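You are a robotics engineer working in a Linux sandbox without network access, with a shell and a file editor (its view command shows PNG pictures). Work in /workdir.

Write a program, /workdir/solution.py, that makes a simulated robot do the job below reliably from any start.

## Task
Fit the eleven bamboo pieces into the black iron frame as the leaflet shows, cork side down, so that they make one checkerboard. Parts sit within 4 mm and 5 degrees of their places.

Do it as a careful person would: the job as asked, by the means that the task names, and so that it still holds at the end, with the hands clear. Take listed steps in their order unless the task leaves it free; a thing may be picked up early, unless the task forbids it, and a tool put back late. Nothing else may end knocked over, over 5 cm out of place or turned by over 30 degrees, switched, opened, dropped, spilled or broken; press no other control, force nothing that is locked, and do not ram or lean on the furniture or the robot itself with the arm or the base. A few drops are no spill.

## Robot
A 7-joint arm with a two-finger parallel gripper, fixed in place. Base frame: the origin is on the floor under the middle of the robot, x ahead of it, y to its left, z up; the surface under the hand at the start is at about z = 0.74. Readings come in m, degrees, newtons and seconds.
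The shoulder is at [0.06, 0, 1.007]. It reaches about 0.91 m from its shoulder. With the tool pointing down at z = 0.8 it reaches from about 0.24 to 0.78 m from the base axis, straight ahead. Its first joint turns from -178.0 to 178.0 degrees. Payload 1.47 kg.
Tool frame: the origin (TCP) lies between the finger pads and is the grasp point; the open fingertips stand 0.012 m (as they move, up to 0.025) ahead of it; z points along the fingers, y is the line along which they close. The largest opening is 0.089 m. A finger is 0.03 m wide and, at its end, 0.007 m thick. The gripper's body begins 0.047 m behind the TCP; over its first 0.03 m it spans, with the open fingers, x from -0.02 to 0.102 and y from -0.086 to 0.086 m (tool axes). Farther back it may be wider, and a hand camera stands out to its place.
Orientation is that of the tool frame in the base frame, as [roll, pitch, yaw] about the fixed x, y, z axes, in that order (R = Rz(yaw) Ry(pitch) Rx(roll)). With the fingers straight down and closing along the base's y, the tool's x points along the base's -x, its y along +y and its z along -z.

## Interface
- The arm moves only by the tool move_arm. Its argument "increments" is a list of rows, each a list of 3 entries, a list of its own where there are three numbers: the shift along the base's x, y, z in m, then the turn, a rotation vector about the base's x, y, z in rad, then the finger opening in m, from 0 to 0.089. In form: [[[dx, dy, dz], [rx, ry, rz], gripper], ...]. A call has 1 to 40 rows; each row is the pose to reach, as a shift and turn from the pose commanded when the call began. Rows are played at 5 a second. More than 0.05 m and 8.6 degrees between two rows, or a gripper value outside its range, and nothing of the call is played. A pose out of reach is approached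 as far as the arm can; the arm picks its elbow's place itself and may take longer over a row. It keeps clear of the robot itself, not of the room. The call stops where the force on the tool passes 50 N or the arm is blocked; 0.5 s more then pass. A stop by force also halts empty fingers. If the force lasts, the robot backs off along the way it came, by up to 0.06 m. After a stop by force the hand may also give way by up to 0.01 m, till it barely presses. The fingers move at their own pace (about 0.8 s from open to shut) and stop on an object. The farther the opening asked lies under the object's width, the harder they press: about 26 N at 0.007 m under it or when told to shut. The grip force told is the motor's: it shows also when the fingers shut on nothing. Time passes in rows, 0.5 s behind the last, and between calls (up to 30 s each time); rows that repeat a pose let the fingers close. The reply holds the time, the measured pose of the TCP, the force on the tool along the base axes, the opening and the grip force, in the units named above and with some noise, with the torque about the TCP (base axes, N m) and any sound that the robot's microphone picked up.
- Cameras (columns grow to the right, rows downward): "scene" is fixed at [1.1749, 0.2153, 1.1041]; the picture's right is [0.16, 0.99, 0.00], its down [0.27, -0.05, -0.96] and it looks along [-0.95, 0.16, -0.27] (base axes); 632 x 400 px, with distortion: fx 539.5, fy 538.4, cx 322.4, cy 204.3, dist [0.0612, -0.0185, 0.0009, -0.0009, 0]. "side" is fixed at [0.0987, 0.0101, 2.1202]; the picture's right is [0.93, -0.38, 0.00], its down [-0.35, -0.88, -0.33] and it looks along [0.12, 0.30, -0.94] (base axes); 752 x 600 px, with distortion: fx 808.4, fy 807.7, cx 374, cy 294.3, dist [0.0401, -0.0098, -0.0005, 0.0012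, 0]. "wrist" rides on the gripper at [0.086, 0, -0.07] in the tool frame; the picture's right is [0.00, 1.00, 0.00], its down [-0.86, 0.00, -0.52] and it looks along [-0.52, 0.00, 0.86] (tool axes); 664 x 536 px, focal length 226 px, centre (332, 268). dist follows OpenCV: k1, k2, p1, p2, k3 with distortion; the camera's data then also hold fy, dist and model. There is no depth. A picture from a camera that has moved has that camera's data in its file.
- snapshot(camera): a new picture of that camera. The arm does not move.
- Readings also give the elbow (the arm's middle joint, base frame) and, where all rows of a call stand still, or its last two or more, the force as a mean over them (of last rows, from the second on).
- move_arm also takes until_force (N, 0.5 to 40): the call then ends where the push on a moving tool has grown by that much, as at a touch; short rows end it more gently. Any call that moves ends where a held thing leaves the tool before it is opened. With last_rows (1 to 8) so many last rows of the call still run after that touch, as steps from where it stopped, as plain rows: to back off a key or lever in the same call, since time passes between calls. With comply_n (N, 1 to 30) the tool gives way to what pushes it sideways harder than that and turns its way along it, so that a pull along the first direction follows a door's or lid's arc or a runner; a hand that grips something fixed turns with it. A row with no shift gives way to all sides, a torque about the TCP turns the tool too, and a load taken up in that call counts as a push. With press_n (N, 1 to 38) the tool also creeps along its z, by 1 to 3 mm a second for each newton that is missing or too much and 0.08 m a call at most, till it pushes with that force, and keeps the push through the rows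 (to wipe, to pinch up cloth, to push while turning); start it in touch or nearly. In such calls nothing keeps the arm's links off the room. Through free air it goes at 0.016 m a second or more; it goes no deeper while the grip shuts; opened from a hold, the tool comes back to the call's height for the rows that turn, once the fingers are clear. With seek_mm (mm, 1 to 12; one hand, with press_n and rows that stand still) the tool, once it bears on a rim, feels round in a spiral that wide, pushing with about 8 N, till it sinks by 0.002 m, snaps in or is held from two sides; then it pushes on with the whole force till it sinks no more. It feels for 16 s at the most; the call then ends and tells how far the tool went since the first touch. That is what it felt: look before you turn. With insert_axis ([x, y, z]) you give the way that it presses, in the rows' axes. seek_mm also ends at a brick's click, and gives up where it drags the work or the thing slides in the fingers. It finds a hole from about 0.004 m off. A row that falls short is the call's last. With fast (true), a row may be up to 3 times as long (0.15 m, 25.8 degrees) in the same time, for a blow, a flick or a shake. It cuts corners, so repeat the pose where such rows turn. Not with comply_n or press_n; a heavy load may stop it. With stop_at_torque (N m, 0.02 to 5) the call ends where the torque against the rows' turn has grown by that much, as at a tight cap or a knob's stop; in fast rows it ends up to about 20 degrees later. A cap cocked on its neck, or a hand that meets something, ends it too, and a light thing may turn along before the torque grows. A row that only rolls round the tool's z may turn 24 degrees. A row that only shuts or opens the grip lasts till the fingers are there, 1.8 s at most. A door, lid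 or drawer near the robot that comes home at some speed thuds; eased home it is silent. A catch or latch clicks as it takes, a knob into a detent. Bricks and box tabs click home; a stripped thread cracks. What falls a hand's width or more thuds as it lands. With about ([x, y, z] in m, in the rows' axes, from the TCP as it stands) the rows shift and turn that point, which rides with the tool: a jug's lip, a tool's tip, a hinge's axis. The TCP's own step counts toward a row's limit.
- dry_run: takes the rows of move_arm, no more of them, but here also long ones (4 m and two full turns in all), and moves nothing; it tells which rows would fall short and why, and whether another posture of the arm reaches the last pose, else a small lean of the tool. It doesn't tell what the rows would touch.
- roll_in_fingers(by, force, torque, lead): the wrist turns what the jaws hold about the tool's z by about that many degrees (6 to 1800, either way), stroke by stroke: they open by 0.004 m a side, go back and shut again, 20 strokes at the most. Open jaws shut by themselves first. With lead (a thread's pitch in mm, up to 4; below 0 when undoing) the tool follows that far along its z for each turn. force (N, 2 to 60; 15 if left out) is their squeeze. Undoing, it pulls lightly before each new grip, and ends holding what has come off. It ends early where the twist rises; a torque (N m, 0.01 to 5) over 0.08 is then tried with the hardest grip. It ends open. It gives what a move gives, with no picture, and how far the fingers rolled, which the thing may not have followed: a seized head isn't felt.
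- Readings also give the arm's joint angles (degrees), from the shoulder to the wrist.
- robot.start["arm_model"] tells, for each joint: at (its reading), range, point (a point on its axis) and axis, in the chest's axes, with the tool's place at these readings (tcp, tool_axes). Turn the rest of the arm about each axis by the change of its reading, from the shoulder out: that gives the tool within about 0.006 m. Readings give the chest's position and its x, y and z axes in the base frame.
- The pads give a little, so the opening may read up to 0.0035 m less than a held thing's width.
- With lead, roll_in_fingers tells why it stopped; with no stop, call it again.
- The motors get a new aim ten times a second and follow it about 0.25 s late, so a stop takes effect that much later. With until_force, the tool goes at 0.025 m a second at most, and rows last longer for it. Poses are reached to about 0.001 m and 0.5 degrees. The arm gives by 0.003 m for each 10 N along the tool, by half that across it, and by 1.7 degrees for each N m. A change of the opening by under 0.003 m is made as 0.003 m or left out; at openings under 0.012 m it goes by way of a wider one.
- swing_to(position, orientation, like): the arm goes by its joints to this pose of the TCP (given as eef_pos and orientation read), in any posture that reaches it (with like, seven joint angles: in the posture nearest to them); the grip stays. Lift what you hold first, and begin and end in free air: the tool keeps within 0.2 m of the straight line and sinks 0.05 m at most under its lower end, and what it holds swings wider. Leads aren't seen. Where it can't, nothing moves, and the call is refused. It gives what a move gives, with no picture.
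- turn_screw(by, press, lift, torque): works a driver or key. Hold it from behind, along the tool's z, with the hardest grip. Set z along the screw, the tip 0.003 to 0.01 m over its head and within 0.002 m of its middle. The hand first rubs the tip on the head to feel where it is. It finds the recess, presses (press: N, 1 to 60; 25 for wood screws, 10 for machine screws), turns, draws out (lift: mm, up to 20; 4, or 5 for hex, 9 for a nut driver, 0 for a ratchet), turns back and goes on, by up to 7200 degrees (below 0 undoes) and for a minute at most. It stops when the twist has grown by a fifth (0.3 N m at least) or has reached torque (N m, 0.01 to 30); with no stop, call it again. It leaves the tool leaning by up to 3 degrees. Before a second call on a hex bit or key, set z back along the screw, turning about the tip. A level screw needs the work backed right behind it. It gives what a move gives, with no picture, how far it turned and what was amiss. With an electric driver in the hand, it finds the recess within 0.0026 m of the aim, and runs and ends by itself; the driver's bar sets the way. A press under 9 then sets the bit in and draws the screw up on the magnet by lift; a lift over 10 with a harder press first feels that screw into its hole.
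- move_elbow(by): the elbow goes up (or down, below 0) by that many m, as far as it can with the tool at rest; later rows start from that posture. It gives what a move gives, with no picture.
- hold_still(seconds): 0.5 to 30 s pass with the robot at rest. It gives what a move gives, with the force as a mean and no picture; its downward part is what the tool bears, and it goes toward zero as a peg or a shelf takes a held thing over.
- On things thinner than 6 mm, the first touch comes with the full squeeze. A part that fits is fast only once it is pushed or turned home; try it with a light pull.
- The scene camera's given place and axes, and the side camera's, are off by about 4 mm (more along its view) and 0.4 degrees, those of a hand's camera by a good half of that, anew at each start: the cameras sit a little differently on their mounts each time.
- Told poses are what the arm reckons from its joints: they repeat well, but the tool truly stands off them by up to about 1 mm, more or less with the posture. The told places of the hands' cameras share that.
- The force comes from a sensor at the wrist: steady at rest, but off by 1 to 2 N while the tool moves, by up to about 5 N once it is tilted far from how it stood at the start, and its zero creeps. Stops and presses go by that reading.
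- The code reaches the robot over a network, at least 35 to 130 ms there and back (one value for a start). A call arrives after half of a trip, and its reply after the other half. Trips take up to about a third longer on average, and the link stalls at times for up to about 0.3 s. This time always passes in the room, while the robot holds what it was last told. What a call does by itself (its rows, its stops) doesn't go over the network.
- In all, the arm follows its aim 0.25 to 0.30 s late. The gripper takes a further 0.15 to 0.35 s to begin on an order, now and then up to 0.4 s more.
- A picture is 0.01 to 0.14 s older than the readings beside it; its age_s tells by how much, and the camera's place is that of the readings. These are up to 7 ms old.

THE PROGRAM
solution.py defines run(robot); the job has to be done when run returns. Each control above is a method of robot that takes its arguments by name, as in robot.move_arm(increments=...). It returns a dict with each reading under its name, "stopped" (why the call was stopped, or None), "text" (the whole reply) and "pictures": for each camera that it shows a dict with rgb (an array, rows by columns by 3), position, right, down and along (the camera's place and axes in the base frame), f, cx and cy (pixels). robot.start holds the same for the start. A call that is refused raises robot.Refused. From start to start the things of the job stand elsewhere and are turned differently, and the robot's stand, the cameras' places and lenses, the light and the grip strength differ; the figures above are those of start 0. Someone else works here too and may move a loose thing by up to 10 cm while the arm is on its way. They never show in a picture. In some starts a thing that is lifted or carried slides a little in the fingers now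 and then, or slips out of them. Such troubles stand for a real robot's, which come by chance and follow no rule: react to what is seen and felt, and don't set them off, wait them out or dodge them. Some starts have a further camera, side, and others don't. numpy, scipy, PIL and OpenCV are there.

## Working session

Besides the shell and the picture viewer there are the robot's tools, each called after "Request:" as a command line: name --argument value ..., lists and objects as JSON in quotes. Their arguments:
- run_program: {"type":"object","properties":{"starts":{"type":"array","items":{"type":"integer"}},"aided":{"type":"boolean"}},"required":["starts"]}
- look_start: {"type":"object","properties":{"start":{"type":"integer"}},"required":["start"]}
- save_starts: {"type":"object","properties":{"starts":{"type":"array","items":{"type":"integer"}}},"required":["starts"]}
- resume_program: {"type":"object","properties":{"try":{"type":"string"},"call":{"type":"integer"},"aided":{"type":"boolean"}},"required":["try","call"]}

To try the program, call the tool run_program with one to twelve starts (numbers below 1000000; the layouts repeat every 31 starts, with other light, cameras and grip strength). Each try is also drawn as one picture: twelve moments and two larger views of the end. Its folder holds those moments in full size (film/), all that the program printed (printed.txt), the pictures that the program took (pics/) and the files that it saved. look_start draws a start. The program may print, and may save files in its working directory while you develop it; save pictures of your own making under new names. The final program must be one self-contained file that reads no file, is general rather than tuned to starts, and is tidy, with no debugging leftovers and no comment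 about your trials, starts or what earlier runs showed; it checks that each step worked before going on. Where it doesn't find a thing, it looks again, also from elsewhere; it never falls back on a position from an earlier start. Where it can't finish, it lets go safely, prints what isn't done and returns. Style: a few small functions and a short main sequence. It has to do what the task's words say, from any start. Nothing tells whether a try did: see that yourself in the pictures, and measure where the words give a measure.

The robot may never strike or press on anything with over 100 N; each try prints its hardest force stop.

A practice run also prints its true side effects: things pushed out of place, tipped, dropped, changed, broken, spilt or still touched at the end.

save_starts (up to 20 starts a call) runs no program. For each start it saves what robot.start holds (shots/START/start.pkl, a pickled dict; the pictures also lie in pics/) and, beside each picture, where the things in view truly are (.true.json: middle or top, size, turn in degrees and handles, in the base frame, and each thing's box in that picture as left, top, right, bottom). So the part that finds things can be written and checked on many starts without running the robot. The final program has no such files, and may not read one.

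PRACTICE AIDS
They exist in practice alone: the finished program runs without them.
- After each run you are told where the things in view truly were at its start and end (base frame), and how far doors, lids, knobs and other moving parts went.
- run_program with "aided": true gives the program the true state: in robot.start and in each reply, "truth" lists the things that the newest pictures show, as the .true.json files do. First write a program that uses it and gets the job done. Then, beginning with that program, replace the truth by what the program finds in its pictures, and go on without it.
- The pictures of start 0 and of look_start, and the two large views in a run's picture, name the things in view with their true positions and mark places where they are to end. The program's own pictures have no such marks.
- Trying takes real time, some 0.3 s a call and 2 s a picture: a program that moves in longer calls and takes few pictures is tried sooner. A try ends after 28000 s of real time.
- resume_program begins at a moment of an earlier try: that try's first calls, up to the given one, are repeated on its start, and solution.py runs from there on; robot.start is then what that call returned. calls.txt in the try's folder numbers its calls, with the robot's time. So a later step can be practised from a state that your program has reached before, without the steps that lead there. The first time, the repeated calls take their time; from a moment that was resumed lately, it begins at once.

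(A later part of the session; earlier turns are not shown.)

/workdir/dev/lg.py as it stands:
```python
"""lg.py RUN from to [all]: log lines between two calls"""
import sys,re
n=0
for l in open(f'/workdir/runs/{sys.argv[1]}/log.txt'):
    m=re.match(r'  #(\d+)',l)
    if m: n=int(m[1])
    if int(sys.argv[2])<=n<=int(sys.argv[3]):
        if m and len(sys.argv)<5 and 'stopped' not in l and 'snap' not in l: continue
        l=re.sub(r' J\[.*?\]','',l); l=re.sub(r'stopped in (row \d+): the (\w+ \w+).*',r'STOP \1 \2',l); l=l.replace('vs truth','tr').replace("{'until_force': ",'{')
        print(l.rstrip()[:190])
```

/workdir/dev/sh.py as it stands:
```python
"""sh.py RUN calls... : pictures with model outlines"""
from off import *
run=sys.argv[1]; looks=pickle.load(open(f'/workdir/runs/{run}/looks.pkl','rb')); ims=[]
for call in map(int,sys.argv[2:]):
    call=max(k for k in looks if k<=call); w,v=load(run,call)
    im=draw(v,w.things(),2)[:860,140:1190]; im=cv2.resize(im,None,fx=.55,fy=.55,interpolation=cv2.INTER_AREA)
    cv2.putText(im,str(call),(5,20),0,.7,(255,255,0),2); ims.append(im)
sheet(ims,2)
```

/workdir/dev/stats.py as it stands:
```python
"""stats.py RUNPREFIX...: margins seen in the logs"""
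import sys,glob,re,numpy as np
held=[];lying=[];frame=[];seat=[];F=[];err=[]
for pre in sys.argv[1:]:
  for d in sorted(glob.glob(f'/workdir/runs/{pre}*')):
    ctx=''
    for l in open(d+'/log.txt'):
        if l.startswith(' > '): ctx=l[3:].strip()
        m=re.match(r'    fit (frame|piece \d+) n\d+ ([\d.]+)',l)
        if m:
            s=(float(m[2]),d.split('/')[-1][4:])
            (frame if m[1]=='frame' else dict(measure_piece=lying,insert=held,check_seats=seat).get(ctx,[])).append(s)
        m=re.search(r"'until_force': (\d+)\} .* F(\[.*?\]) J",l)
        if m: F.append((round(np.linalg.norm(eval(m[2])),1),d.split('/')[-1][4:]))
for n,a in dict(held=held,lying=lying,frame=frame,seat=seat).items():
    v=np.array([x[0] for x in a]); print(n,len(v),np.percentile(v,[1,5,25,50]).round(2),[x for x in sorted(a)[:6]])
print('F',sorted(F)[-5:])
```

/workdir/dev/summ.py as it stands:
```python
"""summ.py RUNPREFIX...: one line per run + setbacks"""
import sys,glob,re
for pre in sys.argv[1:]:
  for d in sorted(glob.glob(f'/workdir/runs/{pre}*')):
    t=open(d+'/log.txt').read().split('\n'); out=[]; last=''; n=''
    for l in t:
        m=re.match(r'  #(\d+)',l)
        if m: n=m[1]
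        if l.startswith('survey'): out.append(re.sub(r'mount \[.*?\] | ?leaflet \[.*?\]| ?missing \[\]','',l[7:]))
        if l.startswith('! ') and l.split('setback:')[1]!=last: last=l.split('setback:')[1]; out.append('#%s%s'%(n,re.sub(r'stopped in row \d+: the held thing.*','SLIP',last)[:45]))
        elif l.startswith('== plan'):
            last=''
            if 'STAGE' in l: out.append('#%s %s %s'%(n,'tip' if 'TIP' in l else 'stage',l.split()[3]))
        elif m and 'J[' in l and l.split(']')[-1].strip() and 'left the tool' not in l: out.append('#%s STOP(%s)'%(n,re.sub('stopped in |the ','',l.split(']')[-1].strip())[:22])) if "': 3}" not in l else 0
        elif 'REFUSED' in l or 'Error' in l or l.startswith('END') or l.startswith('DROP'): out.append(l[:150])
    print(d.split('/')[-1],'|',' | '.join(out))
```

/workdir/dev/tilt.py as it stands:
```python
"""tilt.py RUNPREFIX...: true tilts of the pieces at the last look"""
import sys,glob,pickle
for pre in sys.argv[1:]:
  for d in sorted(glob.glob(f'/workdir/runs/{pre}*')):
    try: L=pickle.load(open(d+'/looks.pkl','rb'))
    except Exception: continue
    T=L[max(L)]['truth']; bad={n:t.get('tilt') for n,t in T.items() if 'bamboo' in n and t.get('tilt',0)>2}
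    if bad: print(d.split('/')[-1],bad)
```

Request:
run_program --starts '[156,225,311,330,301,302,305,307]' --aided true

```text
start 156: the program ran to its end; ended at 357 s after 220 calls; force stops 0; side effects: none; picture: runs/030_start156/film.png
truly, at the start (base frame, m): iron frame middle [0.562, -0.005, 0.749], turned -94.0 degrees; long bamboo piece middle [0.362, -0.038, 0.75], turned -101.0 degrees; square bamboo piece middle [0.37, -0.217, 0.75], turned -164.0 degrees; corner bamboo piece middle [0.638, -0.235, 0.75], turned 153.0 degrees; hooked bamboo piece middle [0.434, 0.144, 0.75], turned -97.0 degrees; stepped bamboo piece middle [0.342, 0.059, 0.75], turned -171.0 degrees; tee bamboo piece middle [0.41, 0.289, 0.75], turned -37.0 degrees; notched bamboo piece middle [0.593, -0.153, 0.75], turned 18.0 degrees; thick bamboo piece middle [0.54, 0.159, 0.75], turned 89.0 degrees; zigzag bamboo piece middle [0.648, 0.264, 0.75], turned -170.0 degrees; angle bamboo piece middle [0.459, -0.176, 0.75], turned -112.0 degrees; crooked bamboo piece middle [0.532, 0.268, 0.75], turned -28.0 degrees; leaflet middle [0.787, -0.01, 0.873], turned -90.0 degrees; corn holder middle [0.521, 0.366, 0.749], turned 70.0 degrees
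truly, at the end (base frame, m): iron frame middle [0.562, -0.005, 0.749], turned -94.0 degrees; long bamboo piece middle [0.49, 0.042, 0.758], turned -94.0 degrees; square bamboo piece middle [0.519, -0.002, 0.758], turned -94.0 degrees; corner bamboo piece middle [0.545, 0.059, 0.758], turned -94.0 degrees; hooked bamboo piece middle [0.507, -0.022, 0.758], turned -93.0 degrees; stepped bamboo piece middle [0.577, 0.057, 0.758], turned -94.0 degrees; tee bamboo piece middle [0.545, -0.067, 0.758], turned -94.0 degrees; notched bamboo piece middle [0.579, -0.059, 0.758], turned -94.0 degrees; thick bamboo piece middle [0.504, -0.064, 0.758], turned -94.0 degrees; zigzag bamboo piece middle [0.574, 0.025, 0.758], turned -94.0 degrees; angle bamboo piece middle [0.534, 0.05, 0.758], turned -94.0 degrees; crooked bamboo piece middle [0.571, -0.016, 0.758], turned -94.0 degrees; leaflet middle [0.787, -0.01, 0.873], turned -90.0 degrees; corn holder middle [0.521, 0.366, 0.749], turned 70.0 degrees; half corn cob middle [0.378, 0.41, 0.762], turned -100.0 degrees; corn holder middle [0.616, 0.407, 0.749], turned 105.0 degrees
All eleven pieces sit in the frame.
calls 220 seated 11 cpu 32 tilted {}

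start 225: the program ran to its end; ended at 400 s after 231 calls; force stops 0; side effects: none; picture: runs/030_start225/film.png
truly, at the start (base frame, m): iron frame middle [0.41, 0.515, 0.749], turned 0.0 degrees; long bamboo piece middle [0.49, 0.311, 0.75], turned -118.0 degrees; square bamboo piece middle [0.356, 0.344, 0.75], turned -81.0 degrees; corner bamboo piece middle [0.636, 0.298, 0.75], turned -6.0 degrees; hooked bamboo piece middle [0.203, 0.293, 0.75], turned 175.0 degrees; stepped bamboo piece middle [0.661, 0.492, 0.75], turned -42.0 degrees; tee bamboo piece middle [0.267, 0.448, 0.75], turned 88.0 degrees; notched bamboo piece middle [0.567, 0.514, 0.75], turned 57.0 degrees; thick bamboo piece middle [0.262, 0.54, 0.75], turned -173.0 degrees; zigzag bamboo piece middle [0.171, 0.529, 0.75], turned 134.0 degrees; angle bamboo piece middle [0.639, 0.383, 0.75], turned 167.0 degrees; crooked bamboo piece middle [0.163, 0.418, 0.75], turned -123.0 degrees
truly, at the end (base frame, m): iron frame middle [0.41, 0.515, 0.749], turned 0.0 degrees; long bamboo piece middle [0.368, 0.441, 0.758], turned 0.0 degrees; square bamboo piece middle [0.411, 0.473, 0.758], turned 0.0 degrees; corner bamboo piece middle [0.347, 0.493, 0.758], turned 0.0 degrees; hooked bamboo piece middle [0.431, 0.462, 0.758], turned 0.0 degrees; stepped bamboo piece middle [0.347, 0.524, 0.758], turned 0.0 degrees; tee bamboo piece middle [0.473, 0.503, 0.758], turned 0.0 degrees; notched bamboo piece middle [0.463, 0.535, 0.758], turned 0.0 degrees; thick bamboo piece middle [0.473, 0.462, 0.758], turned 1.0 degrees; zigzag bamboo piece middle [0.378, 0.524, 0.758], turned 0.0 degrees; angle bamboo piece middle [0.358, 0.483, 0.758], turned 0.0 degrees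; crooked bamboo piece middle [0.42, 0.525, 0.758], turned 0.0 degrees; leaflet middle [0.433, 0.727, 0.873], turned 1.0 degrees; corn holder middle [0.034, 0.47, 0.749], turned 160.0 degrees; corn holder middle [-0.007, 0.566, 0.749], turned -165.0 degrees; half corn cob middle [-0.01, 0.328, 0.762], turned -10.0 degrees
All eleven pieces sit in the frame.
calls 231 seated 11 cpu 36 tilted {}

start 311: the program ran to its end; ended at 389 s after 232 calls; force stops 0; side effects: none; picture: runs/030_start311/film.png
truly, at the start (base frame, m): iron frame middle [0.562, -0.005, 0.749], turned -94.0 degrees; long bamboo piece middle [0.362, -0.038, 0.75], turned -101.0 degrees; square bamboo piece middle [0.37, -0.217, 0.75], turned -164.0 degrees; corner bamboo piece middle [0.638, -0.235, 0.75], turned 153.0 degrees; hooked bamboo piece middle [0.434, 0.144, 0.75], turned -97.0 degrees; stepped bamboo piece middle [0.342, 0.059, 0.75], turned -171.0 degrees; tee bamboo piece middle [0.41, 0.289, 0.75], turned -37.0 degrees; notched bamboo piece middle [0.593, -0.153, 0.75], turned 18.0 degrees; thick bamboo piece middle [0.54, 0.159, 0.75], turned 89.0 degrees; zigzag bamboo piece middle [0.648, 0.264, 0.75], turned -170.0 degrees; angle bamboo piece middle [0.459, -0.176, 0.75], turned -112.0 degrees; crooked bamboo piece middle [0.532, 0.268, 0.75], turned -28.0 degrees; leaflet middle [0.787, -0.01, 0.873], turned -90.0 degrees
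truly, at the end (base frame, m): iron frame middle [0.562, -0.005, 0.749], turned -94.0 degrees; long bamboo piece middle [0.491, 0.042, 0.758], turned -94.0 degrees; square bamboo piece middle [0.519, -0.002, 0.758], turned -95.0 degrees; corner bamboo piece middle [0.544, 0.059, 0.758], turned -95.0 degrees; hooked bamboo piece middle [0.507, -0.022, 0.758], turned -95.0 degrees; stepped bamboo piece middle [0.576, 0.056, 0.758], turned -94.0 degrees; tee bamboo piece middle [0.546, -0.067, 0.758], turned -94.0 degrees; notched bamboo piece middle [0.578, -0.059, 0.758], turned -94.0 degrees; thick bamboo piece middle [0.503, -0.064, 0.758], turned -94.0 degrees; zigzag bamboo piece middle [0.574, 0.025, 0.758], turned -94.0 degrees; angle bamboo piece middle [0.534, 0.05, 0.758], turned -94.0 degrees; crooked bamboo piece middle [0.571, -0.017, 0.758], turned -94.0 degrees; leaflet middle [0.787, -0.01, 0.873], turned -90.0 degrees; corn holder middle [0.521, 0.366, 0.749], turned 70.0 degrees; half corn cob middle [0.378, 0.41, 0.762], turned -100.0 degrees; corn holder middle [0.616, 0.407, 0.749], turned 105.0 degrees
All eleven pieces sit in the frame.
calls 232 seated 11 cpu 33 tilted {}

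start 330: the program ran to its end; ended at 470 s after 278 calls; force stops 0; side effects: none; picture: runs/030_start330/film.png
truly, at the start (base frame, m): iron frame middle [0.722, -0.049, 0.749], turned -95.0 degrees; long bamboo piece middle [0.773, 0.132, 0.75], turned -111.0 degrees; square bamboo piece middle [0.61, 0.096, 0.75], turned 148.0 degrees; corner bamboo piece middle [0.708, -0.214, 0.75], turned 158.0 degrees; hooked bamboo piece middle [0.648, 0.274, 0.75], turned -4.0 degrees; stepped bamboo piece middle [0.819, -0.217, 0.75], turned -101.0 degrees; tee bamboo piece middle [0.528, 0.045, 0.75], turned -15.0 degrees; notched bamboo piece middle [0.606, -0.215, 0.75], turned -61.0 degrees; thick bamboo piece middle [0.823, 0.303, 0.75], turned 61.0 degrees; zigzag bamboo piece middle [0.673, 0.183, 0.75], turned 29.0 degrees; angle bamboo piece middle [0.491, -0.162, 0.75], turned 74.0 degrees; crooked bamboo piece middle [0.509, 0.314, 0.75], turned -21.0 degrees
truly, at the end (base frame, m): iron frame middle [0.722, -0.049, 0.749], turned -95.0 degrees; long bamboo piece middle [0.652, -0.001, 0.758], turned -94.0 degrees; square bamboo piece middle [0.68, -0.046, 0.758], turned 85.0 degrees; corner bamboo piece middle [0.707, 0.015, 0.758], turned -95.0 degrees; hooked bamboo piece middle [0.667, -0.065, 0.758], turned -95.0 degrees; stepped bamboo piece middle [0.737, 0.013, 0.758], turned -95.0 degrees; tee bamboo piece middle [0.705, -0.111, 0.758], turned -95.0 degrees; notched bamboo piece middle [0.737, -0.103, 0.758], turned -95.0 degrees; thick bamboo piece middle [0.664, -0.107, 0.758], turned -95.0 degrees; zigzag bamboo piece middle [0.734, -0.019, 0.758], turned -95.0 degrees; angle bamboo piece middle [0.694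, 0.006, 0.758], turned -95.0 degrees; crooked bamboo piece middle [0.731, -0.061, 0.758], turned -94.0 degrees; leaflet middle [0.937, 0.04, 0.873], turned -90.0 degrees
All eleven pieces sit in the frame.
calls 278 seated 11 cpu 38 tilted {}

start 301: the program ran to its end; ended at 380 s after 224 calls; force stops 0; side effects: none; picture: runs/030_start301/film.png
truly, at the start (base frame, m): iron frame middle [0.368, 0.497, 0.749], turned 0.0 degrees; long bamboo piece middle [0.358, 0.362, 0.75], turned 6.0 degrees; square bamboo piece middle [0.292, 0.3, 0.75], turned 149.0 degrees; corner bamboo piece middle [0.375, 0.295, 0.75], turned -29.0 degrees; hooked bamboo piece middle [0.212, 0.323, 0.75], turned -155.0 degrees; stepped bamboo piece middle [0.517, 0.36, 0.75], turned -145.0 degrees; tee bamboo piece middle [0.216, 0.448, 0.75], turned 95.0 degrees; notched bamboo piece middle [0.542, 0.532, 0.75], turned -127.0 degrees; thick bamboo piece middle [0.222, 0.515, 0.75], turned -97.0 degrees; zigzag bamboo piece middle [0.107, 0.427, 0.75], turned -115.0 degrees; angle bamboo piece middle [0.617, 0.434, 0.75], turned 104.0 degrees; crooked bamboo piece middle [0.081, 0.321, 0.75], turned -42.0 degrees; corn holder middle [-0.016, 0.47, 0.749], turned 160.0 degrees; half corn cob middle [-0.06, 0.328, 0.762], turned -10.0 degrees; corn holder middle [-0.103, 0.454, 0.749], turned 120.0 degrees; corn holder middle [-0.057, 0.566, 0.749], turned -165.0 degrees
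truly, at the end (base frame, m): iron frame middle [0.368, 0.497, 0.749], turned 0.0 degrees; long bamboo piece middle [0.325, 0.423, 0.758], turned 0.0 degrees; square bamboo piece middle [0.366, 0.454, 0.758], turned 180.0 degrees; corner bamboo piece middle [0.305, 0.475, 0.758], turned -1.0 degrees; hooked bamboo piece middle [0.387, 0.443, 0.758], turned 1.0 degrees; stepped bamboo piece middle [0.305, 0.507, 0.758], turned -1.0 degrees; tee bamboo piece middle [0.431, 0.486, 0.758], turned 0.0 degrees; notched bamboo piece middle [0.421, 0.517, 0.758], turned 0.0 degrees; thick bamboo piece middle [0.431, 0.443, 0.758], turned -1.0 degrees; zigzag bamboo piece middle [0.338, 0.507, 0.758], turned 0.0 degrees; angle bamboo piece middle [0.314, 0.465, 0.758], turned 0.0 degrees; crooked bamboo piece middle [0.379, 0.506, 0.758], turned 0.0 degrees; leaflet middle [0.36, 0.73, 0.873], turned -2.0 degrees; corn holder middle [-0.016, 0.47, 0.749], turned 160.0 degrees; corn holder middle [-0.057, 0.566, 0.749], turned -165.0 degrees; half corn cob middle [-0.06, 0.328, 0.762], turned -10.0 degrees
All eleven pieces sit in the frame.
calls 224 seated 11 cpu 36 tilted {}

start 302: the program ran to its end; ended at 397 s after 238 calls; force stops 0; side effects: none; picture: runs/030_start302/film.png
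truly, at the start (base frame, m): iron frame middle [0.398, 0.57, 0.749], turned 2.0 degrees; long bamboo piece middle [0.465, 0.324, 0.75], turned 8.0 degrees; square bamboo piece middle [0.654, 0.347, 0.75], turned 80.0 degrees; corner bamboo piece middle [0.544, 0.573, 0.75], turned -125.0 degrees; hooked bamboo piece middle [0.164, 0.358, 0.75], turned 108.0 degrees; stepped bamboo piece middle [0.431, 0.415, 0.75], turned -1.0 degrees; tee bamboo piece middle [0.505, 0.4, 0.75], turned 2.0 degrees; notched bamboo piece middle [0.643, 0.584, 0.75], turned 122.0 degrees; thick bamboo piece middle [0.136, 0.651, 0.75], turned -93.0 degrees; zigzag bamboo piece middle [0.24, 0.529, 0.75], turned -158.0 degrees; angle bamboo piece middle [0.621, 0.447, 0.75], turned 170.0 degrees; crooked bamboo piece middle [0.349, 0.375, 0.75], turned -158.0 degrees; half corn cob middle [-0.01, 0.378, 0.762], turned -10.0 degrees; corn holder middle [0.034, 0.52, 0.749], turned 160.0 degrees; corn holder middle [-0.053, 0.504, 0.749], turned 120.0 degrees; half corn cob middle [-0.19, 0.378, 0.762], turned -4.0 degrees
truly, at the end (base frame, m): iron frame middle [0.398, 0.57, 0.749], turned 2.0 degrees; long bamboo piece middle [0.359, 0.494, 0.758], turned 2.0 degrees; square bamboo piece middle [0.4, 0.527, 0.758], turned -178.0 degrees; corner bamboo piece middle [0.336, 0.546, 0.758], turned 2.0 degrees; hooked bamboo piece middle [0.421, 0.518, 0.758], turned 2.0 degrees; stepped bamboo piece middle [0.335, 0.577, 0.758], turned 2.0 degrees; tee bamboo piece middle [0.462, 0.561, 0.758], turned 2.0 degrees; notched bamboo piece middle [0.45, 0.592, 0.758], turned 2.0 degrees; thick bamboo piece middle [0.463, 0.519, 0.758], turned 2.0 degrees; zigzag bamboo piece middle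 [0.367, 0.578, 0.758], turned 2.0 degrees; angle bamboo piece middle [0.347, 0.536, 0.758], turned 2.0 degrees; crooked bamboo piece middle [0.409, 0.58, 0.758], turned 3.0 degrees; leaflet middle [0.41, 0.787, 0.873], turned 0.0 degrees; corn holder middle [0.034, 0.52, 0.749], turned 160.0 degrees; corn holder middle [-0.007, 0.616, 0.749], turned -165.0 degrees; half corn cob middle [-0.01, 0.378, 0.762], turned -10.0 degrees
All eleven pieces sit in the frame.
calls 238 seated 11 cpu 36 tilted {}

start 305: the program ran to its end; ended at 408 s after 233 calls; force stops 0; side effects: none; picture: runs/030_start305/film.png
truly, at the start (base frame, m): iron frame middle [0.422, 0.516, 0.749], turned -4.0 degrees; long bamboo piece middle [0.402, 0.321, 0.75], turned 66.0 degrees; square bamboo piece middle [0.635, 0.286, 0.75], turned 59.0 degrees; corner bamboo piece middle [0.49, 0.321, 0.75], turned 117.0 degrees; hooked bamboo piece middle [0.186, 0.416, 0.75], turned 102.0 degrees; stepped bamboo piece middle [0.581, 0.506, 0.75], turned -50.0 degrees; tee bamboo piece middle [0.324, 0.351, 0.75], turned 171.0 degrees; notched bamboo piece middle [0.667, 0.59, 0.75], turned 77.0 degrees; thick bamboo piece middle [0.205, 0.54, 0.75], turned -33.0 degrees; zigzag bamboo piece middle [0.119, 0.668, 0.75], turned 93.0 degrees; angle bamboo piece middle [0.609, 0.385, 0.75], turned 147.0 degrees; crooked bamboo piece middle [0.149, 0.291, 0.75], turned -136.0 degrees; half corn cob middle [-0.01, 0.328, 0.762], turned -10.0 degrees; corn holder middle [0.034, 0.47, 0.749], turned 160.0 degrees; corn holder middle [-0.053, 0.454, 0.749], turned 120.0 degrees; corn holder middle [-0.007, 0.566, 0.749], turned -165.0 degrees
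truly, at the end (base frame, m): iron frame middle [0.422, 0.516, 0.749], turned -4.0 degrees; long bamboo piece middle [0.375, 0.445, 0.758], turned -4.0 degrees; square bamboo piece middle [0.419, 0.473, 0.758], turned 176.0 degrees; corner bamboo piece middle [0.357, 0.498, 0.758], turned -4.0 degrees; hooked bamboo piece middle [0.439, 0.461, 0.758], turned -4.0 degrees; stepped bamboo piece middle [0.36, 0.529, 0.758], turned -4.0 degrees; tee bamboo piece middle [0.484, 0.5, 0.758], turned -4.0 degrees; notched bamboo piece middle [0.475, 0.532, 0.758], turned -4.0 degrees; thick bamboo piece middle [0.48, 0.458, 0.758], turned -4.0 degrees; zigzag bamboo piece middle [0.392, 0.527, 0.758], turned -3.0 degrees; angle bamboo piece middle [0.367, 0.487, 0.758], turned -4.0 degrees; crooked bamboo piece middle [0.433, 0.525, 0.758], turned -3.0 degrees; leaflet middle [0.41, 0.737, 0.873], turned 0.0 degrees; corn holder middle [0.034, 0.47, 0.749], turned 160.0 degrees; corn holder middle [-0.007, 0.566, 0.749], turned -165.0 degrees; half corn cob middle [-0.01, 0.328, 0.762], turned -10.0 degrees
All eleven pieces sit in the frame.
calls 233 seated 11 cpu 39 tilted {}

start 307: the program ran to its end; ended at 404 s after 234 calls; force stops 0; side effects: none; picture: runs/030_start307/film.png
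truly, at the start (base frame, m): iron frame middle [0.411, 0.5, 0.749], turned 0.0 degrees; long bamboo piece middle [0.382, 0.322, 0.75], turned -108.0 degrees; square bamboo piece middle [0.64, 0.489, 0.75], turned 1.0 degrees; corner bamboo piece middle [0.631, 0.299, 0.75], turned 72.0 degrees; hooked bamboo piece middle [0.251, 0.403, 0.75], turned -112.0 degrees; stepped bamboo piece middle [0.501, 0.34, 0.75], turned 174.0 degrees; tee bamboo piece middle [0.234, 0.557, 0.75], turned -74.0 degrees; notched bamboo piece middle [0.574, 0.577, 0.75], turned 75.0 degrees; thick bamboo piece middle [0.121, 0.366, 0.75], turned 13.0 degrees; zigzag bamboo piece middle [0.157, 0.477, 0.75], turned 175.0 degrees; angle bamboo piece middle [0.613, 0.391, 0.75], turned -52.0 degrees; crooked bamboo piece middle [0.111, 0.593, 0.75], turned -76.0 degrees; corn holder middle [0.034, 0.47, 0.749], turned 160.0 degrees; half corn cob middle [-0.01, 0.328, 0.762], turned -10.0 degrees; corn holder middle [-0.053, 0.454, 0.749], turned 120.0 degrees; corn holder middle [-0.007, 0.566, 0.749], turned -165.0 degrees
truly, at the end (base frame, m): iron frame middle [0.411, 0.5, 0.749], turned 0.0 degrees; long bamboo piece middle [0.369, 0.425, 0.758], turned 0.0 degrees; square bamboo piece middle [0.411, 0.457, 0.758], turned -180.0 degrees; corner bamboo piece middle [0.348, 0.478, 0.758], turned 0.0 degrees; hooked bamboo piece middle [0.432, 0.447, 0.758], turned 0.0 degrees; stepped bamboo piece middle [0.348, 0.509, 0.758], turned 0.0 degrees; tee bamboo piece middle [0.474, 0.488, 0.758], turned 1.0 degrees; notched bamboo piece middle [0.463, 0.52, 0.758], turned 0.0 degrees; thick bamboo piece middle [0.474, 0.447, 0.758], turned 1.0 degrees; zigzag bamboo piece middle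 [0.379, 0.509, 0.758], turned 1.0 degrees; angle bamboo piece middle [0.358, 0.468, 0.758], turned 1.0 degrees; crooked bamboo piece middle [0.421, 0.51, 0.758], turned 0.0 degrees; leaflet middle [0.41, 0.737, 0.873], turned 0.0 degrees; corn holder middle [0.034, 0.47, 0.749], turned 160.0 degrees; corn holder middle [-0.007, 0.566, 0.749], turned -165.0 degrees; half corn cob middle [-0.01, 0.328, 0.762], turned -10.0 degrees
All eleven pieces sit in the frame.
calls 234 seated 11 cpu 36 tilted {}
```

```bash
cd /workdir/dev; python summ.py 030; python tilt.py 030
```

```text
030_start156 |  | #114 STOP(row 5: force on tool c) | END seated 11
030_start225 |  | #22 SLIP | #128 STOP(row 9: force on tool c) | END seated 11
030_start301 |  | END seated 11
030_start302 |  | #74 stage 4 | END seated 11
030_start305 |  | #61 stage 4 | END seated 11
030_start307 |  | END seated 11
030_start311 |  | #125 SLIP | END seated 11
030_start330 |  | #33 STOP(row 9: force on tool c) | #239 stage 11 | END seated 11
```

View /workdir/runs/030_start330/film.png

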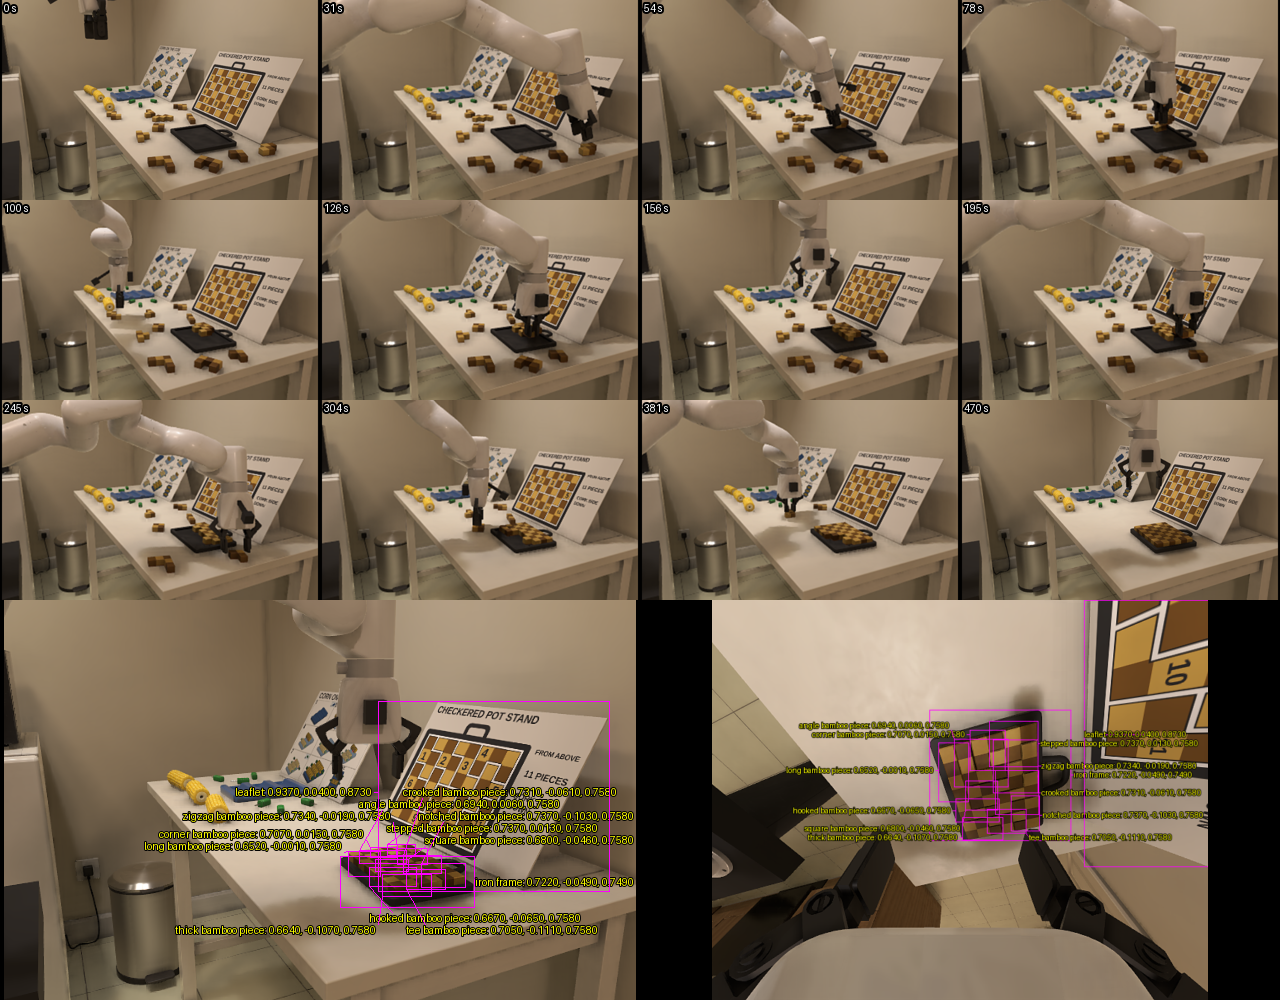

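```bash
cd /workdir/dev; python lg.py 030_start156 111 118 all | cut -c1-250; echo; python lg.py 030_start225 126 131 all | cut -c1-250; echo; python lg.py 030_start330 30 37 all | cut -c1-250; python stats.py 030
```

```text
  #111 move n3  t192 pos [0.5304, 0.0367, 0.8081] ori [179.7, -15.9, 85.9] g20.4/23 F[0.1, 0.2, 0.0]
  #112 move n11 {10} t194 pos [0.5305, 0.0368, 0.798] ori [179.7, -15.9, 85.9] g20.4/22 F[0.2, 0.3, 0.1]
  #113 move n3  t196 pos [0.532, 0.0351, 0.798] ori [-179.9, -15.5, 85.8] g20.4/22 F[0.1, 0.1, 0.1]
  #114 move n5 {6} t198 pos [0.5322, 0.0351, 0.7927] ori [-179.9, -15.5, 85.8] g20.4/22 F[-0.1, 0.0, 1.1] STOP row 5 force on
  #115 move n3  t199 pos [0.5322, 0.0352, 0.7927] ori [-179.9, -15.5, 85.8] g28.3/0 F[0.1, 0.3, 0.3]
  #116 move n2  t200 pos [0.5319, 0.0357, 0.8271] ori [-179.9, -15.5, 85.8] g28.3/0 F[0.1, 0.2, 0.0]
  #117 snapshot
 > check_seats
    fit frame n1 0.88 moved [0.25 -0.21 0.28 | 0.01 0.02 -0.05]  tr [ 0.1 -0.2  0.3] yaw -0.3 tilt 0 mytilt 0
    seats 1:0.1,0.4,0.1 2:-0.0,-0.1,0.4 3:-0.2,0.4,-0.3 4:-0.1,0.7,-0.2 5:-0.4,-0.8,0.2 6:0.3,-0.8,0.4
    fit piece 6 n1 0.89 moved [-0.29 0.01 -0.30 | 0.26 -0.13 0.72] slot [0.30 -1.09 -0.30 | 0.11 0.27 1.07] tr [-0.4 -0.  -0.1] yaw -1.1 tilt 0 mytilt 0
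== plan piece 7 cost 2.5 width 20 grip [ -7. -21.  33.]: r0.41 az-23 turn-89 lean-0 -> r0.46 az7 turn-102 lean-0 SLOT (1.9s)
  #118 move n22  t208 pos [0.4653, -0.1309, 0.8202] ori [179.9, -3.1, -75.8] g36.4/0 F[-0.1, 0.0, 0.2]

  #126 move n11 {10} t224 pos [0.3454, 0.4653, 0.7988] ori [179.9, -16.3, 90.1] g41.1/23 F[0.5, 1.4, 0.5]
  #127 move n3  t226 pos [0.347, 0.4681, 0.7976] ori [179.9, -16.3, 90.1] g41.1/22 F[1.1, 1.5, 0.5]
  #128 move n9 {6} t228 pos [0.3472, 0.4683, 0.788] ori [-180.0, -16.5, 89.8] g41.1/22 F[1.1, 1.5, 1.5] STOP row 9 force on
  #129 move n3  t230 pos [0.3472, 0.4683, 0.788] ori [-180.0, -16.5, 89.8] g49.7/0 F[0.9, 1.8, 0.7]
  #130 move n2  t231 pos [0.3471, 0.4681, 0.8233] ori [180.0, -16.5, 89.9] g49.7/0 F[1.0, 1.5, 0.5]
  #131 snapshot
 > check_seats
    fit frame n1 0.91 moved [0.11 0.03 0.34 | -0.05 -0.01 0.04]  tr [ 1.  -0.6  0.3] yaw -0.0 tilt 0 mytilt 0
    seats 1:-0.0,-0.8,0.4 2:-0.5,-0.4,0.2 3:-0.5,-0.0,-0.0 4:0.3,-0.4,0.6 5:-0.0,-0.0,0.4 6:-0.0,-0.7,0.1
    fit piece 6 n1 0.91 moved [-0.00 -0.52 -0.43 | 0.58 -0.01 0.04] slot [-0.03 -1.23 -0.43 | 0.58 -0.01 0.12] tr [ 1.  0. -0.] yaw 1.1 tilt 0 mytilt 1
== plan piece 7 cost 2.5 width 20 grip [21.  7. 33.]: r0.67 az34 turn43 lean0 -> r0.58 az57 turn-147 lean0 SLOT (2.6s)

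  #30 move n3  t52 pos [0.7027, 0.0059, 0.8091] ori [180.0, -16.1, -5.0] g20.3/23 F[0.3, 0.2, -0.3]
  #31 move n11 {10} t54 pos [0.7029, 0.0057, 0.7994] ori [-179.9, -16.1, -5.0] g20.3/24 F[0.1, -0.1, -0.3]
  #32 move n3  t56 pos [0.7028, 0.0056, 0.7993] ori [-179.9, -16.1, -5.0] g20.3/24 F[0.2, 0.0, -0.3]
  #33 move n9 {6} t58 pos [0.7014, 0.0053, 0.7881] ori [-179.9, -16.3, -5.0] g20.3/24 F[0.1, 0.5, 0.2] STOP row 9 force on
  #34 move n3  t60 pos [0.7022, 0.005, 0.7878] ori [-179.9, -16.3, -5.0] g28.3/0 F[0.0, 0.4, 0.5]
  #35 move n2  t61 pos [0.702, 0.0055, 0.8221] ori [-179.9, -16.3, -4.9] g28.3/0 F[0.0, 0.1, -0.3]
  #36 snapshot
 > check_seats
    fit frame n1 0.60 moved [-0.14 -0.29 0.50 | 0.00 -0.01 0.08]  tr [ 2.4 -0.4  0.5] yaw 0.2 tilt 0 mytilt 0
    fit frame n2 0.90 moved [-2.69 -0.03 0.48 | -0.02 0.03 -0.07]  tr [-0.2 -0.2  0.5] yaw 0.1 tilt 0 mytilt 0
    seats 1:-0.1,0.4,0.5
    fit piece 1 n1 0.87 moved [0.22 0.11 -0.01 | -0.05 -0.23 1.01] slot [-0.24 0.59 -0.01 | 0.23 -0.04 1.52] tr [-1.8 -0.  -3.6] yaw 0.6 tilt 8 mytilt 0
== plan piece 2 cost 0.7 width 20 grip [ 21. -28.  33.]: r0.67 az15 turn104 lean-0 -> r0.64 az-3 turn-2 lean-0 SLOT (0.8s)
  #37 move n18  t66 pos [0.7047, 0.1681, 0.8184] ori [-179.9, 0.4, 118.5] g36.4/0 F[0.2, -0.4, -0.1]
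held 88 [0.82 0.92 0.95 0.96] [(0.7, 'start156'), (0.84, 'start225'), (0.88, 'start307'), (0.89, 'start311'), (0.92, 'start302'), (0.92, 'start305')]
lying 109 [0.87 0.88 0.93 0.95] [(0.86, 'start311'), (0.87, 'start225'), (0.87, 'start305'), (0.87, 'start305'), (0.88, 'start311'), (0.88, 'start330')]
frame 194 [0.72 0.87 0.95 0.97] [(0.6, 'start330'), (0.67, 'start330'), (0.72, 'start311'), (0.74, 'start330'), (0.78, 'start305'), (0.78, 'start330')]
seat 176 [0.85 0.9  0.93 0.95] [(0.85, 'start156'), (0.85, 'start305'), (0.85, 'start311'), (0.87, 'start311'), (0.87, 'start330'), (0.89, 'start156')]
F [(np.float64(2.9), 'start330'), (np.float64(3.1), 'start225'), (np.float64(4.1), 'start330'), (np.float64(4.4), 'start301'), (np.float64(6.0), 'start305')]
```

```bash
cd /workdir/dev; python lg.py 030_start330 18 62 all | cut -c1-220; python sh.py 030_start330 27 36
```

```text
  #18 move n3  t37 pos [0.7823, -0.2203, 0.7774] ori [180.0, -15.7, -10.3] g20.3/23 F[0.4, 0.5, 0.3]
  #19 move n3  t38 pos [0.7817, -0.2207, 0.8273] ori [179.9, -15.6, -10.3] g20.3/23 F[0.3, 0.4, -0.3]
 > insert
  #20 move n9  t40 pos [0.6998, 0.0049, 0.8274] ori [180.0, -16.1, -4.9] g20.3/23 F[0.4, 0.3, -0.3]
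  #21 snapshot
    fit piece 1 n1 0.94 moved [0.44 -0.27 0.82 | 0.01 0.02 0.00]  tr [-0.3  0.  -0.1] yaw 0.1 tilt 1 mytilt 0
    fit frame n1 0.67 moved [2.92 -0.17 0.41 | -0.00 0.00 0.01]  tr [ 2.5 -0.6  0.4] yaw 0.2 tilt 0 mytilt 0
    seats
    way in [0.00 -0.00 0.00 | 0.00 0.00 0.00]
  #22 move n3  t42 pos [0.7029, 0.0048, 0.8096] ori [-179.9, -16.1, -5.0] g20.3/23 F[0.3, 0.3, 0.0]
  #23 move n3  t43 pos [0.7029, 0.0062, 0.8089] ori [180.0, -16.1, -5.0] g20.3/24 F[0.0, 0.0, -0.2]
  #24 move n3  t44 pos [0.7027, 0.0052, 0.8094] ori [-179.9, -16.1, -5.0] g20.3/24 F[0.2, 0.5, 0.1]
  #25 move n3  t46 pos [0.7028, 0.0056, 0.8095] ori [-179.9, -16.1, -5.0] g20.3/24 F[0.6, -0.1, -0.2]
  #26 move n3  t47 pos [0.7027, 0.006, 0.8094] ori [180.0, -16.1, -5.0] g20.3/23 F[0.2, 0.1, -0.2]
  #27 move n3  t48 pos [0.7029, 0.0053, 0.8095] ori [-179.9, -16.1, -5.0] g20.3/23 F[0.2, -0.1, -0.2]
  #28 move n3  t49 pos [0.7026, 0.0062, 0.8093] ori [-179.9, -16.1, -5.0] g20.3/23 F[0.4, 0.2, -0.2]
  #29 move n3  t50 pos [0.702, 0.0052, 0.8092] ori [-179.9, -16.1, -5.0] g20.3/23 F[-0.1, 0.2, -0.2]
  #30 move n3  t52 pos [0.7027, 0.0059, 0.8091] ori [180.0, -16.1, -5.0] g20.3/23 F[0.3, 0.2, -0.3]
  #31 move n11 {10} t54 pos [0.7029, 0.0057, 0.7994] ori [-179.9, -16.1, -5.0] g20.3/24 F[0.1, -0.1, -0.3]
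  #32 move n3  t56 pos [0.7028, 0.0056, 0.7993] ori [-179.9, -16.1, -5.0] g20.3/24 F[0.2, 0.0, -0.3]
  #33 move n9 {6} t58 pos [0.7014, 0.0053, 0.7881] ori [-179.9, -16.3, -5.0] g20.3/24 F[0.1, 0.5, 0.2] STOP row 9 force on
  #34 move n3  t60 pos [0.7022, 0.005, 0.7878] ori [-179.9, -16.3, -5.0] g28.3/0 F[0.0, 0.4, 0.5]
  #35 move n2  t61 pos [0.702, 0.0055, 0.8221] ori [-179.9, -16.3, -4.9] g28.3/0 F[0.0, 0.1, -0.3]
  #36 snapshot
 > check_seats
    fit frame n1 0.60 moved [-0.14 -0.29 0.50 | 0.00 -0.01 0.08]  tr [ 2.4 -0.4  0.5] yaw 0.2 tilt 0 mytilt 0
    fit frame n2 0.90 moved [-2.69 -0.03 0.48 | -0.02 0.03 -0.07]  tr [-0.2 -0.2  0.5] yaw 0.1 tilt 0 mytilt 0
    seats 1:-0.1,0.4,0.5
    fit piece 1 n1 0.87 moved [0.22 0.11 -0.01 | -0.05 -0.23 1.01] slot [-0.24 0.59 -0.01 | 0.23 -0.04 1.52] tr [-1.8 -0.  -3.6] yaw 0.6 tilt 8 mytilt 0
== plan piece 2 cost 0.7 width 20 grip [ 21. -28.  33.]: r0.67 az15 turn104 lean-0 -> r0.64 az-3 turn-2 lean-0 SLOT (0.8s)
  #37 move n18  t66 pos [0.7047, 0.1681, 0.8184] ori [-179.9, 0.4, 118.5] g36.4/0 F[0.2, -0.4, -0.1]
  #38 snapshot
 > measure_piece
    fit piece 2 n2 0.95 moved [-0.02 -0.24 -0.01 | 0.00 0.00 0.41]  tr [-0.6 -0.4 -0. ] yaw -0.2 tilt 0 mytilt 0
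 > take
  #39 move n2  t68 pos [0.704, 0.1676, 0.7931] ori [-179.9, -0.3, 118.9] g36.4/0 F[0.3, 0.0, 0.3]
  #40 move n11 {5} t70 pos [0.7051, 0.1677, 0.7733] ori [180.0, -0.3, 118.9] g36.4/0 F[-0.1, 0.1, -0.2]
  #41 move n3  t72 pos [0.7051, 0.1677, 0.7734] ori [180.0, -0.3, 118.9] g20.3/22 F[0.3, 0.0, 0.0]
  #42 move n3  t74 pos [0.7053, 0.1674, 0.8239] ori [180.0, -0.3, 118.9] g20.3/22 F[1.1, -0.9, 0.1]
 > insert
  #43 move n18  t78 pos [0.7029, -0.037, 0.8233] ori [-180.0, 0.0, -5.1] g20.3/22 F[0.1, -0.2, -0.3]
  #44 snapshot
    fit piece 2 n1 0.96 moved [-0.65 0.13 -0.07 | 0.03 0.45 -0.02]  tr [-0.1 -0.5 -0.2] yaw -0.1 tilt 0 mytilt 0
    fit frame n1 0.93 moved [-0.62 -0.21 0.30 | -0.01 -0.01 0.06]  tr [-0.8 -0.4  0.3] yaw 0.2 tilt 0 mytilt 0
    seats 1:-0.3,0.6,1.5
    way in [1.50 2.00 0.00 | -0.00 0.00 -0.25]
  #45 move n3  t79 pos [0.705, -0.0391, 0.8059] ori [179.9, 0.0, -5.0] g20.3/22 F[0.2, -0.4, -0.3]
  #46 move n3  t80 pos [0.7053, -0.0388, 0.8058] ori [-180.0, -0.1, -5.0] g20.3/22 F[0.7, -0.4, -0.5]
  #47 move n3  t82 pos [0.7053, -0.0387, 0.8063] ori [179.9, -0.1, -5.0] g20.3/22 F[0.2, 0.0, -0.2]
  #48 move n3  t83 pos [0.7055, -0.039, 0.8059] ori [179.9, -0.1, -5.0] g20.3/22 F[-0.1, -0.1, -0.8]
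  #49 move n3  t84 pos [0.7048, -0.0389, 0.8061] ori [-180.0, -0.1, -5.0] g20.3/22 F[-0.1, -0.1, -0.5]
  #50 move n12 {10} t87 pos [0.7043, -0.0394, 0.7948] ori [179.9, -0.1, -5.0] g20.3/22 F[0.4, -0.2, -0.1]
  #51 move n3  t88 pos [0.7037, -0.0371, 0.7953] ori [179.8, -0.6, -5.0] g20.3/23 F[0.1, 0.0, -0.5]
  #52 move n9 {6} t91 pos [0.7035, -0.0374, 0.7819] ori [179.8, -0.5, -5.0] g20.3/23 F[0.3, -0.4, -0.1]
  #53 move n3  t92 pos [0.7037, -0.0371, 0.7816] ori [180.0, -0.6, -5.0] g28.3/0 F[0.3, -0.1, -0.1]
  #54 move n2  t93 pos [0.7031, -0.0365, 0.816] ori [180.0, -0.6, -5.0] g28.3/0 F[0.0, -0.4, -1.3]
  #55 snapshot
 > check_seats
    fit frame n1 0.74 moved [0.19 -0.41 0.36 | 0.08 0.02 -0.15]  tr [-0.6 -0.9  0.4] yaw 0.0 tilt 0 mytilt 0
    seats 1:-0.1,-1.0,1.4 2:0.5,1.1,-0.2
    fit piece 2 n1 0.94 moved [0.06 -0.07 -0.22 | -0.23 0.01 -0.09] slot [0.55 1.17 -0.22 | 0.01 -0.23 -0.27] tr [-0.5 -0.7  0.3] yaw -0.0 tilt 0 mytilt 0
== plan piece 3 cost 0.5 width 21 grip [ 28. -21.  33.]: r0.55 az31 turn128 lean-0 -> r0.65 az-8 turn93 lean0 SLOT (1.2s)
  #56 move n22  t100 pos [0.5283, 0.2834, 0.8185] ori [180.0, 0.0, 159.2] g36.4/0 F[-0.1, -0.3, 0.4]
  #57 move n1  t101 pos [0.5291, 0.2852, 0.8177] ori [179.9, -0.1, 159.1] g36.4/0 F[0.2, -0.5, -0.7]
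  #58 snapshot
 > measure_piece
    fit piece 3 n2 0.95 moved [0.36 -0.11 0.10 | 0.00 0.00 0.15]  tr [0.5 0.  0.1] yaw 0.3 tilt 0 mytilt 0
 > take
  #59 move n2  t102 pos [0.5279, 0.2846, 0.7933] ori [-179.8, 0.2, 159.5] g36.4/0 F[0.1, -0.3, 0.1]
  #60 move n11 {5} t105 pos [0.5296, 0.2841, 0.7741] ori [-179.8, 0.2, 159.4] g36.4/0 F[0.3, -0.4, -0.1]
  #61 move n3  t106 pos [0.5296, 0.2841, 0.774] ori [-179.8, 0.2, 159.5] g20.3/23 F[0.4, -0.5, -0.2]
  #62 move n3  t107 pos [0.5288, 0.2836, 0.8244] ori [-179.8, 0.2, 159.4] g20.3/22 F[0.5, 0.0, -0.4]
 > insert
```

```bash
cd /workdir/dev; cat off.py; cat sh.py; python sh.py 030_start330 21 36
```

```text
"""offline helpers"""
import pickle,sys,time,types
import core
from core import *
NAMES=dict(zip("123456789AB","stepped zigzag crooked notched tee corner angle square long hooked thick".split()))
def fake(T,w,err=np.eye(4)): return types.SimpleNamespace(pose=T,state={'grip_width':w},mount_error=err)
def true_pose(t):
    T=rigid([*t['centre'][:2],TABLE],[0,0,t['yaw']*DEG])
    return T@rigid([0,-.022,0]) if t['name']=='iron frame' else T@rigid([0,-.099,0]) if t['name']=='leaflet' else T
def err(pose,t,sym=False):
    d=difference(true_pose(t),pose); a=d[5]
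    if sym: a=wrap(2*a)/2
    return np.round([norm(d[:2])/MM,a/DEG],1)
def draw(view,things,sc=2):
    im=cv2.resize((255*(view.rgb[:,:,::-1]/255)**.7).astype('u1'),None,fx=sc,fy=sc,interpolation=cv2.INTER_CUBIC)
    m=cv2.resize((view.layers[0]==0).astype('u1'),None,fx=sc,fy=sc,interpolation=0); cv2.drawContours(im,cv2.findContours(m,0,1)[0],-1,(255,0,255),1)
    P,n,o,t,_,w=outline(view,things)
    if len(P):
        uv=view.project(P); off,cl=edge_offsets(view,uv,n,2)
        for p,nn,d,c in zip(uv,n,off,cl):
            p=(p+.5)*sc-.5; col=(0,255,0) if abs(d)<.5 and c>.3 else (0,0,255)
            cv2.circle(im,tuple(np.round(p*16).astype(int)),12,col,-1,cv2.LINE_AA,4)
            cv2.line(im,tuple(np.round(p*16).astype(int)),tuple(np.round((p+nn*d*sc*3)*16).astype(int)),col,1,cv2.LINE_AA,4)
    return im[:int(470*sc)]
def sheet(ims,nc=2,name='/workdir/dev/g.png'):
    ims=list(ims)
    while len(ims)%nc: ims.append(ims[0]*0)
    cv2.imwrite(name,np.vstack([np.hstack(ims[k:k+nc]) for k in range(0,len(ims),nc)]))
import json,glob
def load(run,call,after=False):
    """Work and View as they were at a snapshot of a run"""
    looks=pickle.load(open(f'/workdir/runs/{run}/looks.pkl','rb')); st=looks[call]
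    n=sorted(looks).index(call); f=sorted(glob.glob(f'/workdir/runs/{run}/pics/*_wrist.png'))
    f=[x for x in f if not x.endswith('000_wrist.png')][n]
    pic=json.load(open(f[:-3]+'json')); pic['rgb']=cv2.imread(f)[:,:,::-1]
    s=dict(eef_pos=st['arm'][:3,3],orientation=Rotation.from_matrix(st['arm'][:3,:3]).as_euler('xyz',degrees=True),grip_width=st['width'])
    w=Work(types.SimpleNamespace(start=s)); w.arm.mount_error=st['mount']; w.leaflet=st['leaflet']; w.truth=st['truth']
    for t in [w.frame]+w.pieces:
        pose,base=st['things'][t.name]
        if pose is not None: t.put(pose,dict(arm=w.arm,frame=w.frame).get(base))
    w.table_points=[t.pose[:2,3] for t in w.things()]
    w.arm.look=lambda: View(pic,w.arm)
    return w,View(pic,w.arm)
def crop(view,things,at,half=90,sc=4):
    im=draw(view,things,sc); c=(view.project(at)*sc).astype(int); h=half*sc
    im=cv2.copyMakeBorder(im,h,h,h,h,0); return im[c[1]:c[1]+2*h,c[0]:c[0]+2*h]
"""sh.py RUN calls... : pictures with model outlines"""
from off import *
run=sys.argv[1]; looks=pickle.load(open(f'/workdir/runs/{run}/looks.pkl','rb')); ims=[]
for call in map(int,sys.argv[2:]):
    call=max(k for k in looks if k<=call); w,v=load(run,call)
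    im=draw(v,w.things(),2)[:860,140:1190]; im=cv2.resize(im,None,fx=.55,fy=.55,interpolation=cv2.INTER_AREA)
    cv2.putText(im,str(call),(5,20),0,.7,(255,255,0),2); ims.append(im)
sheet(ims,2)
```

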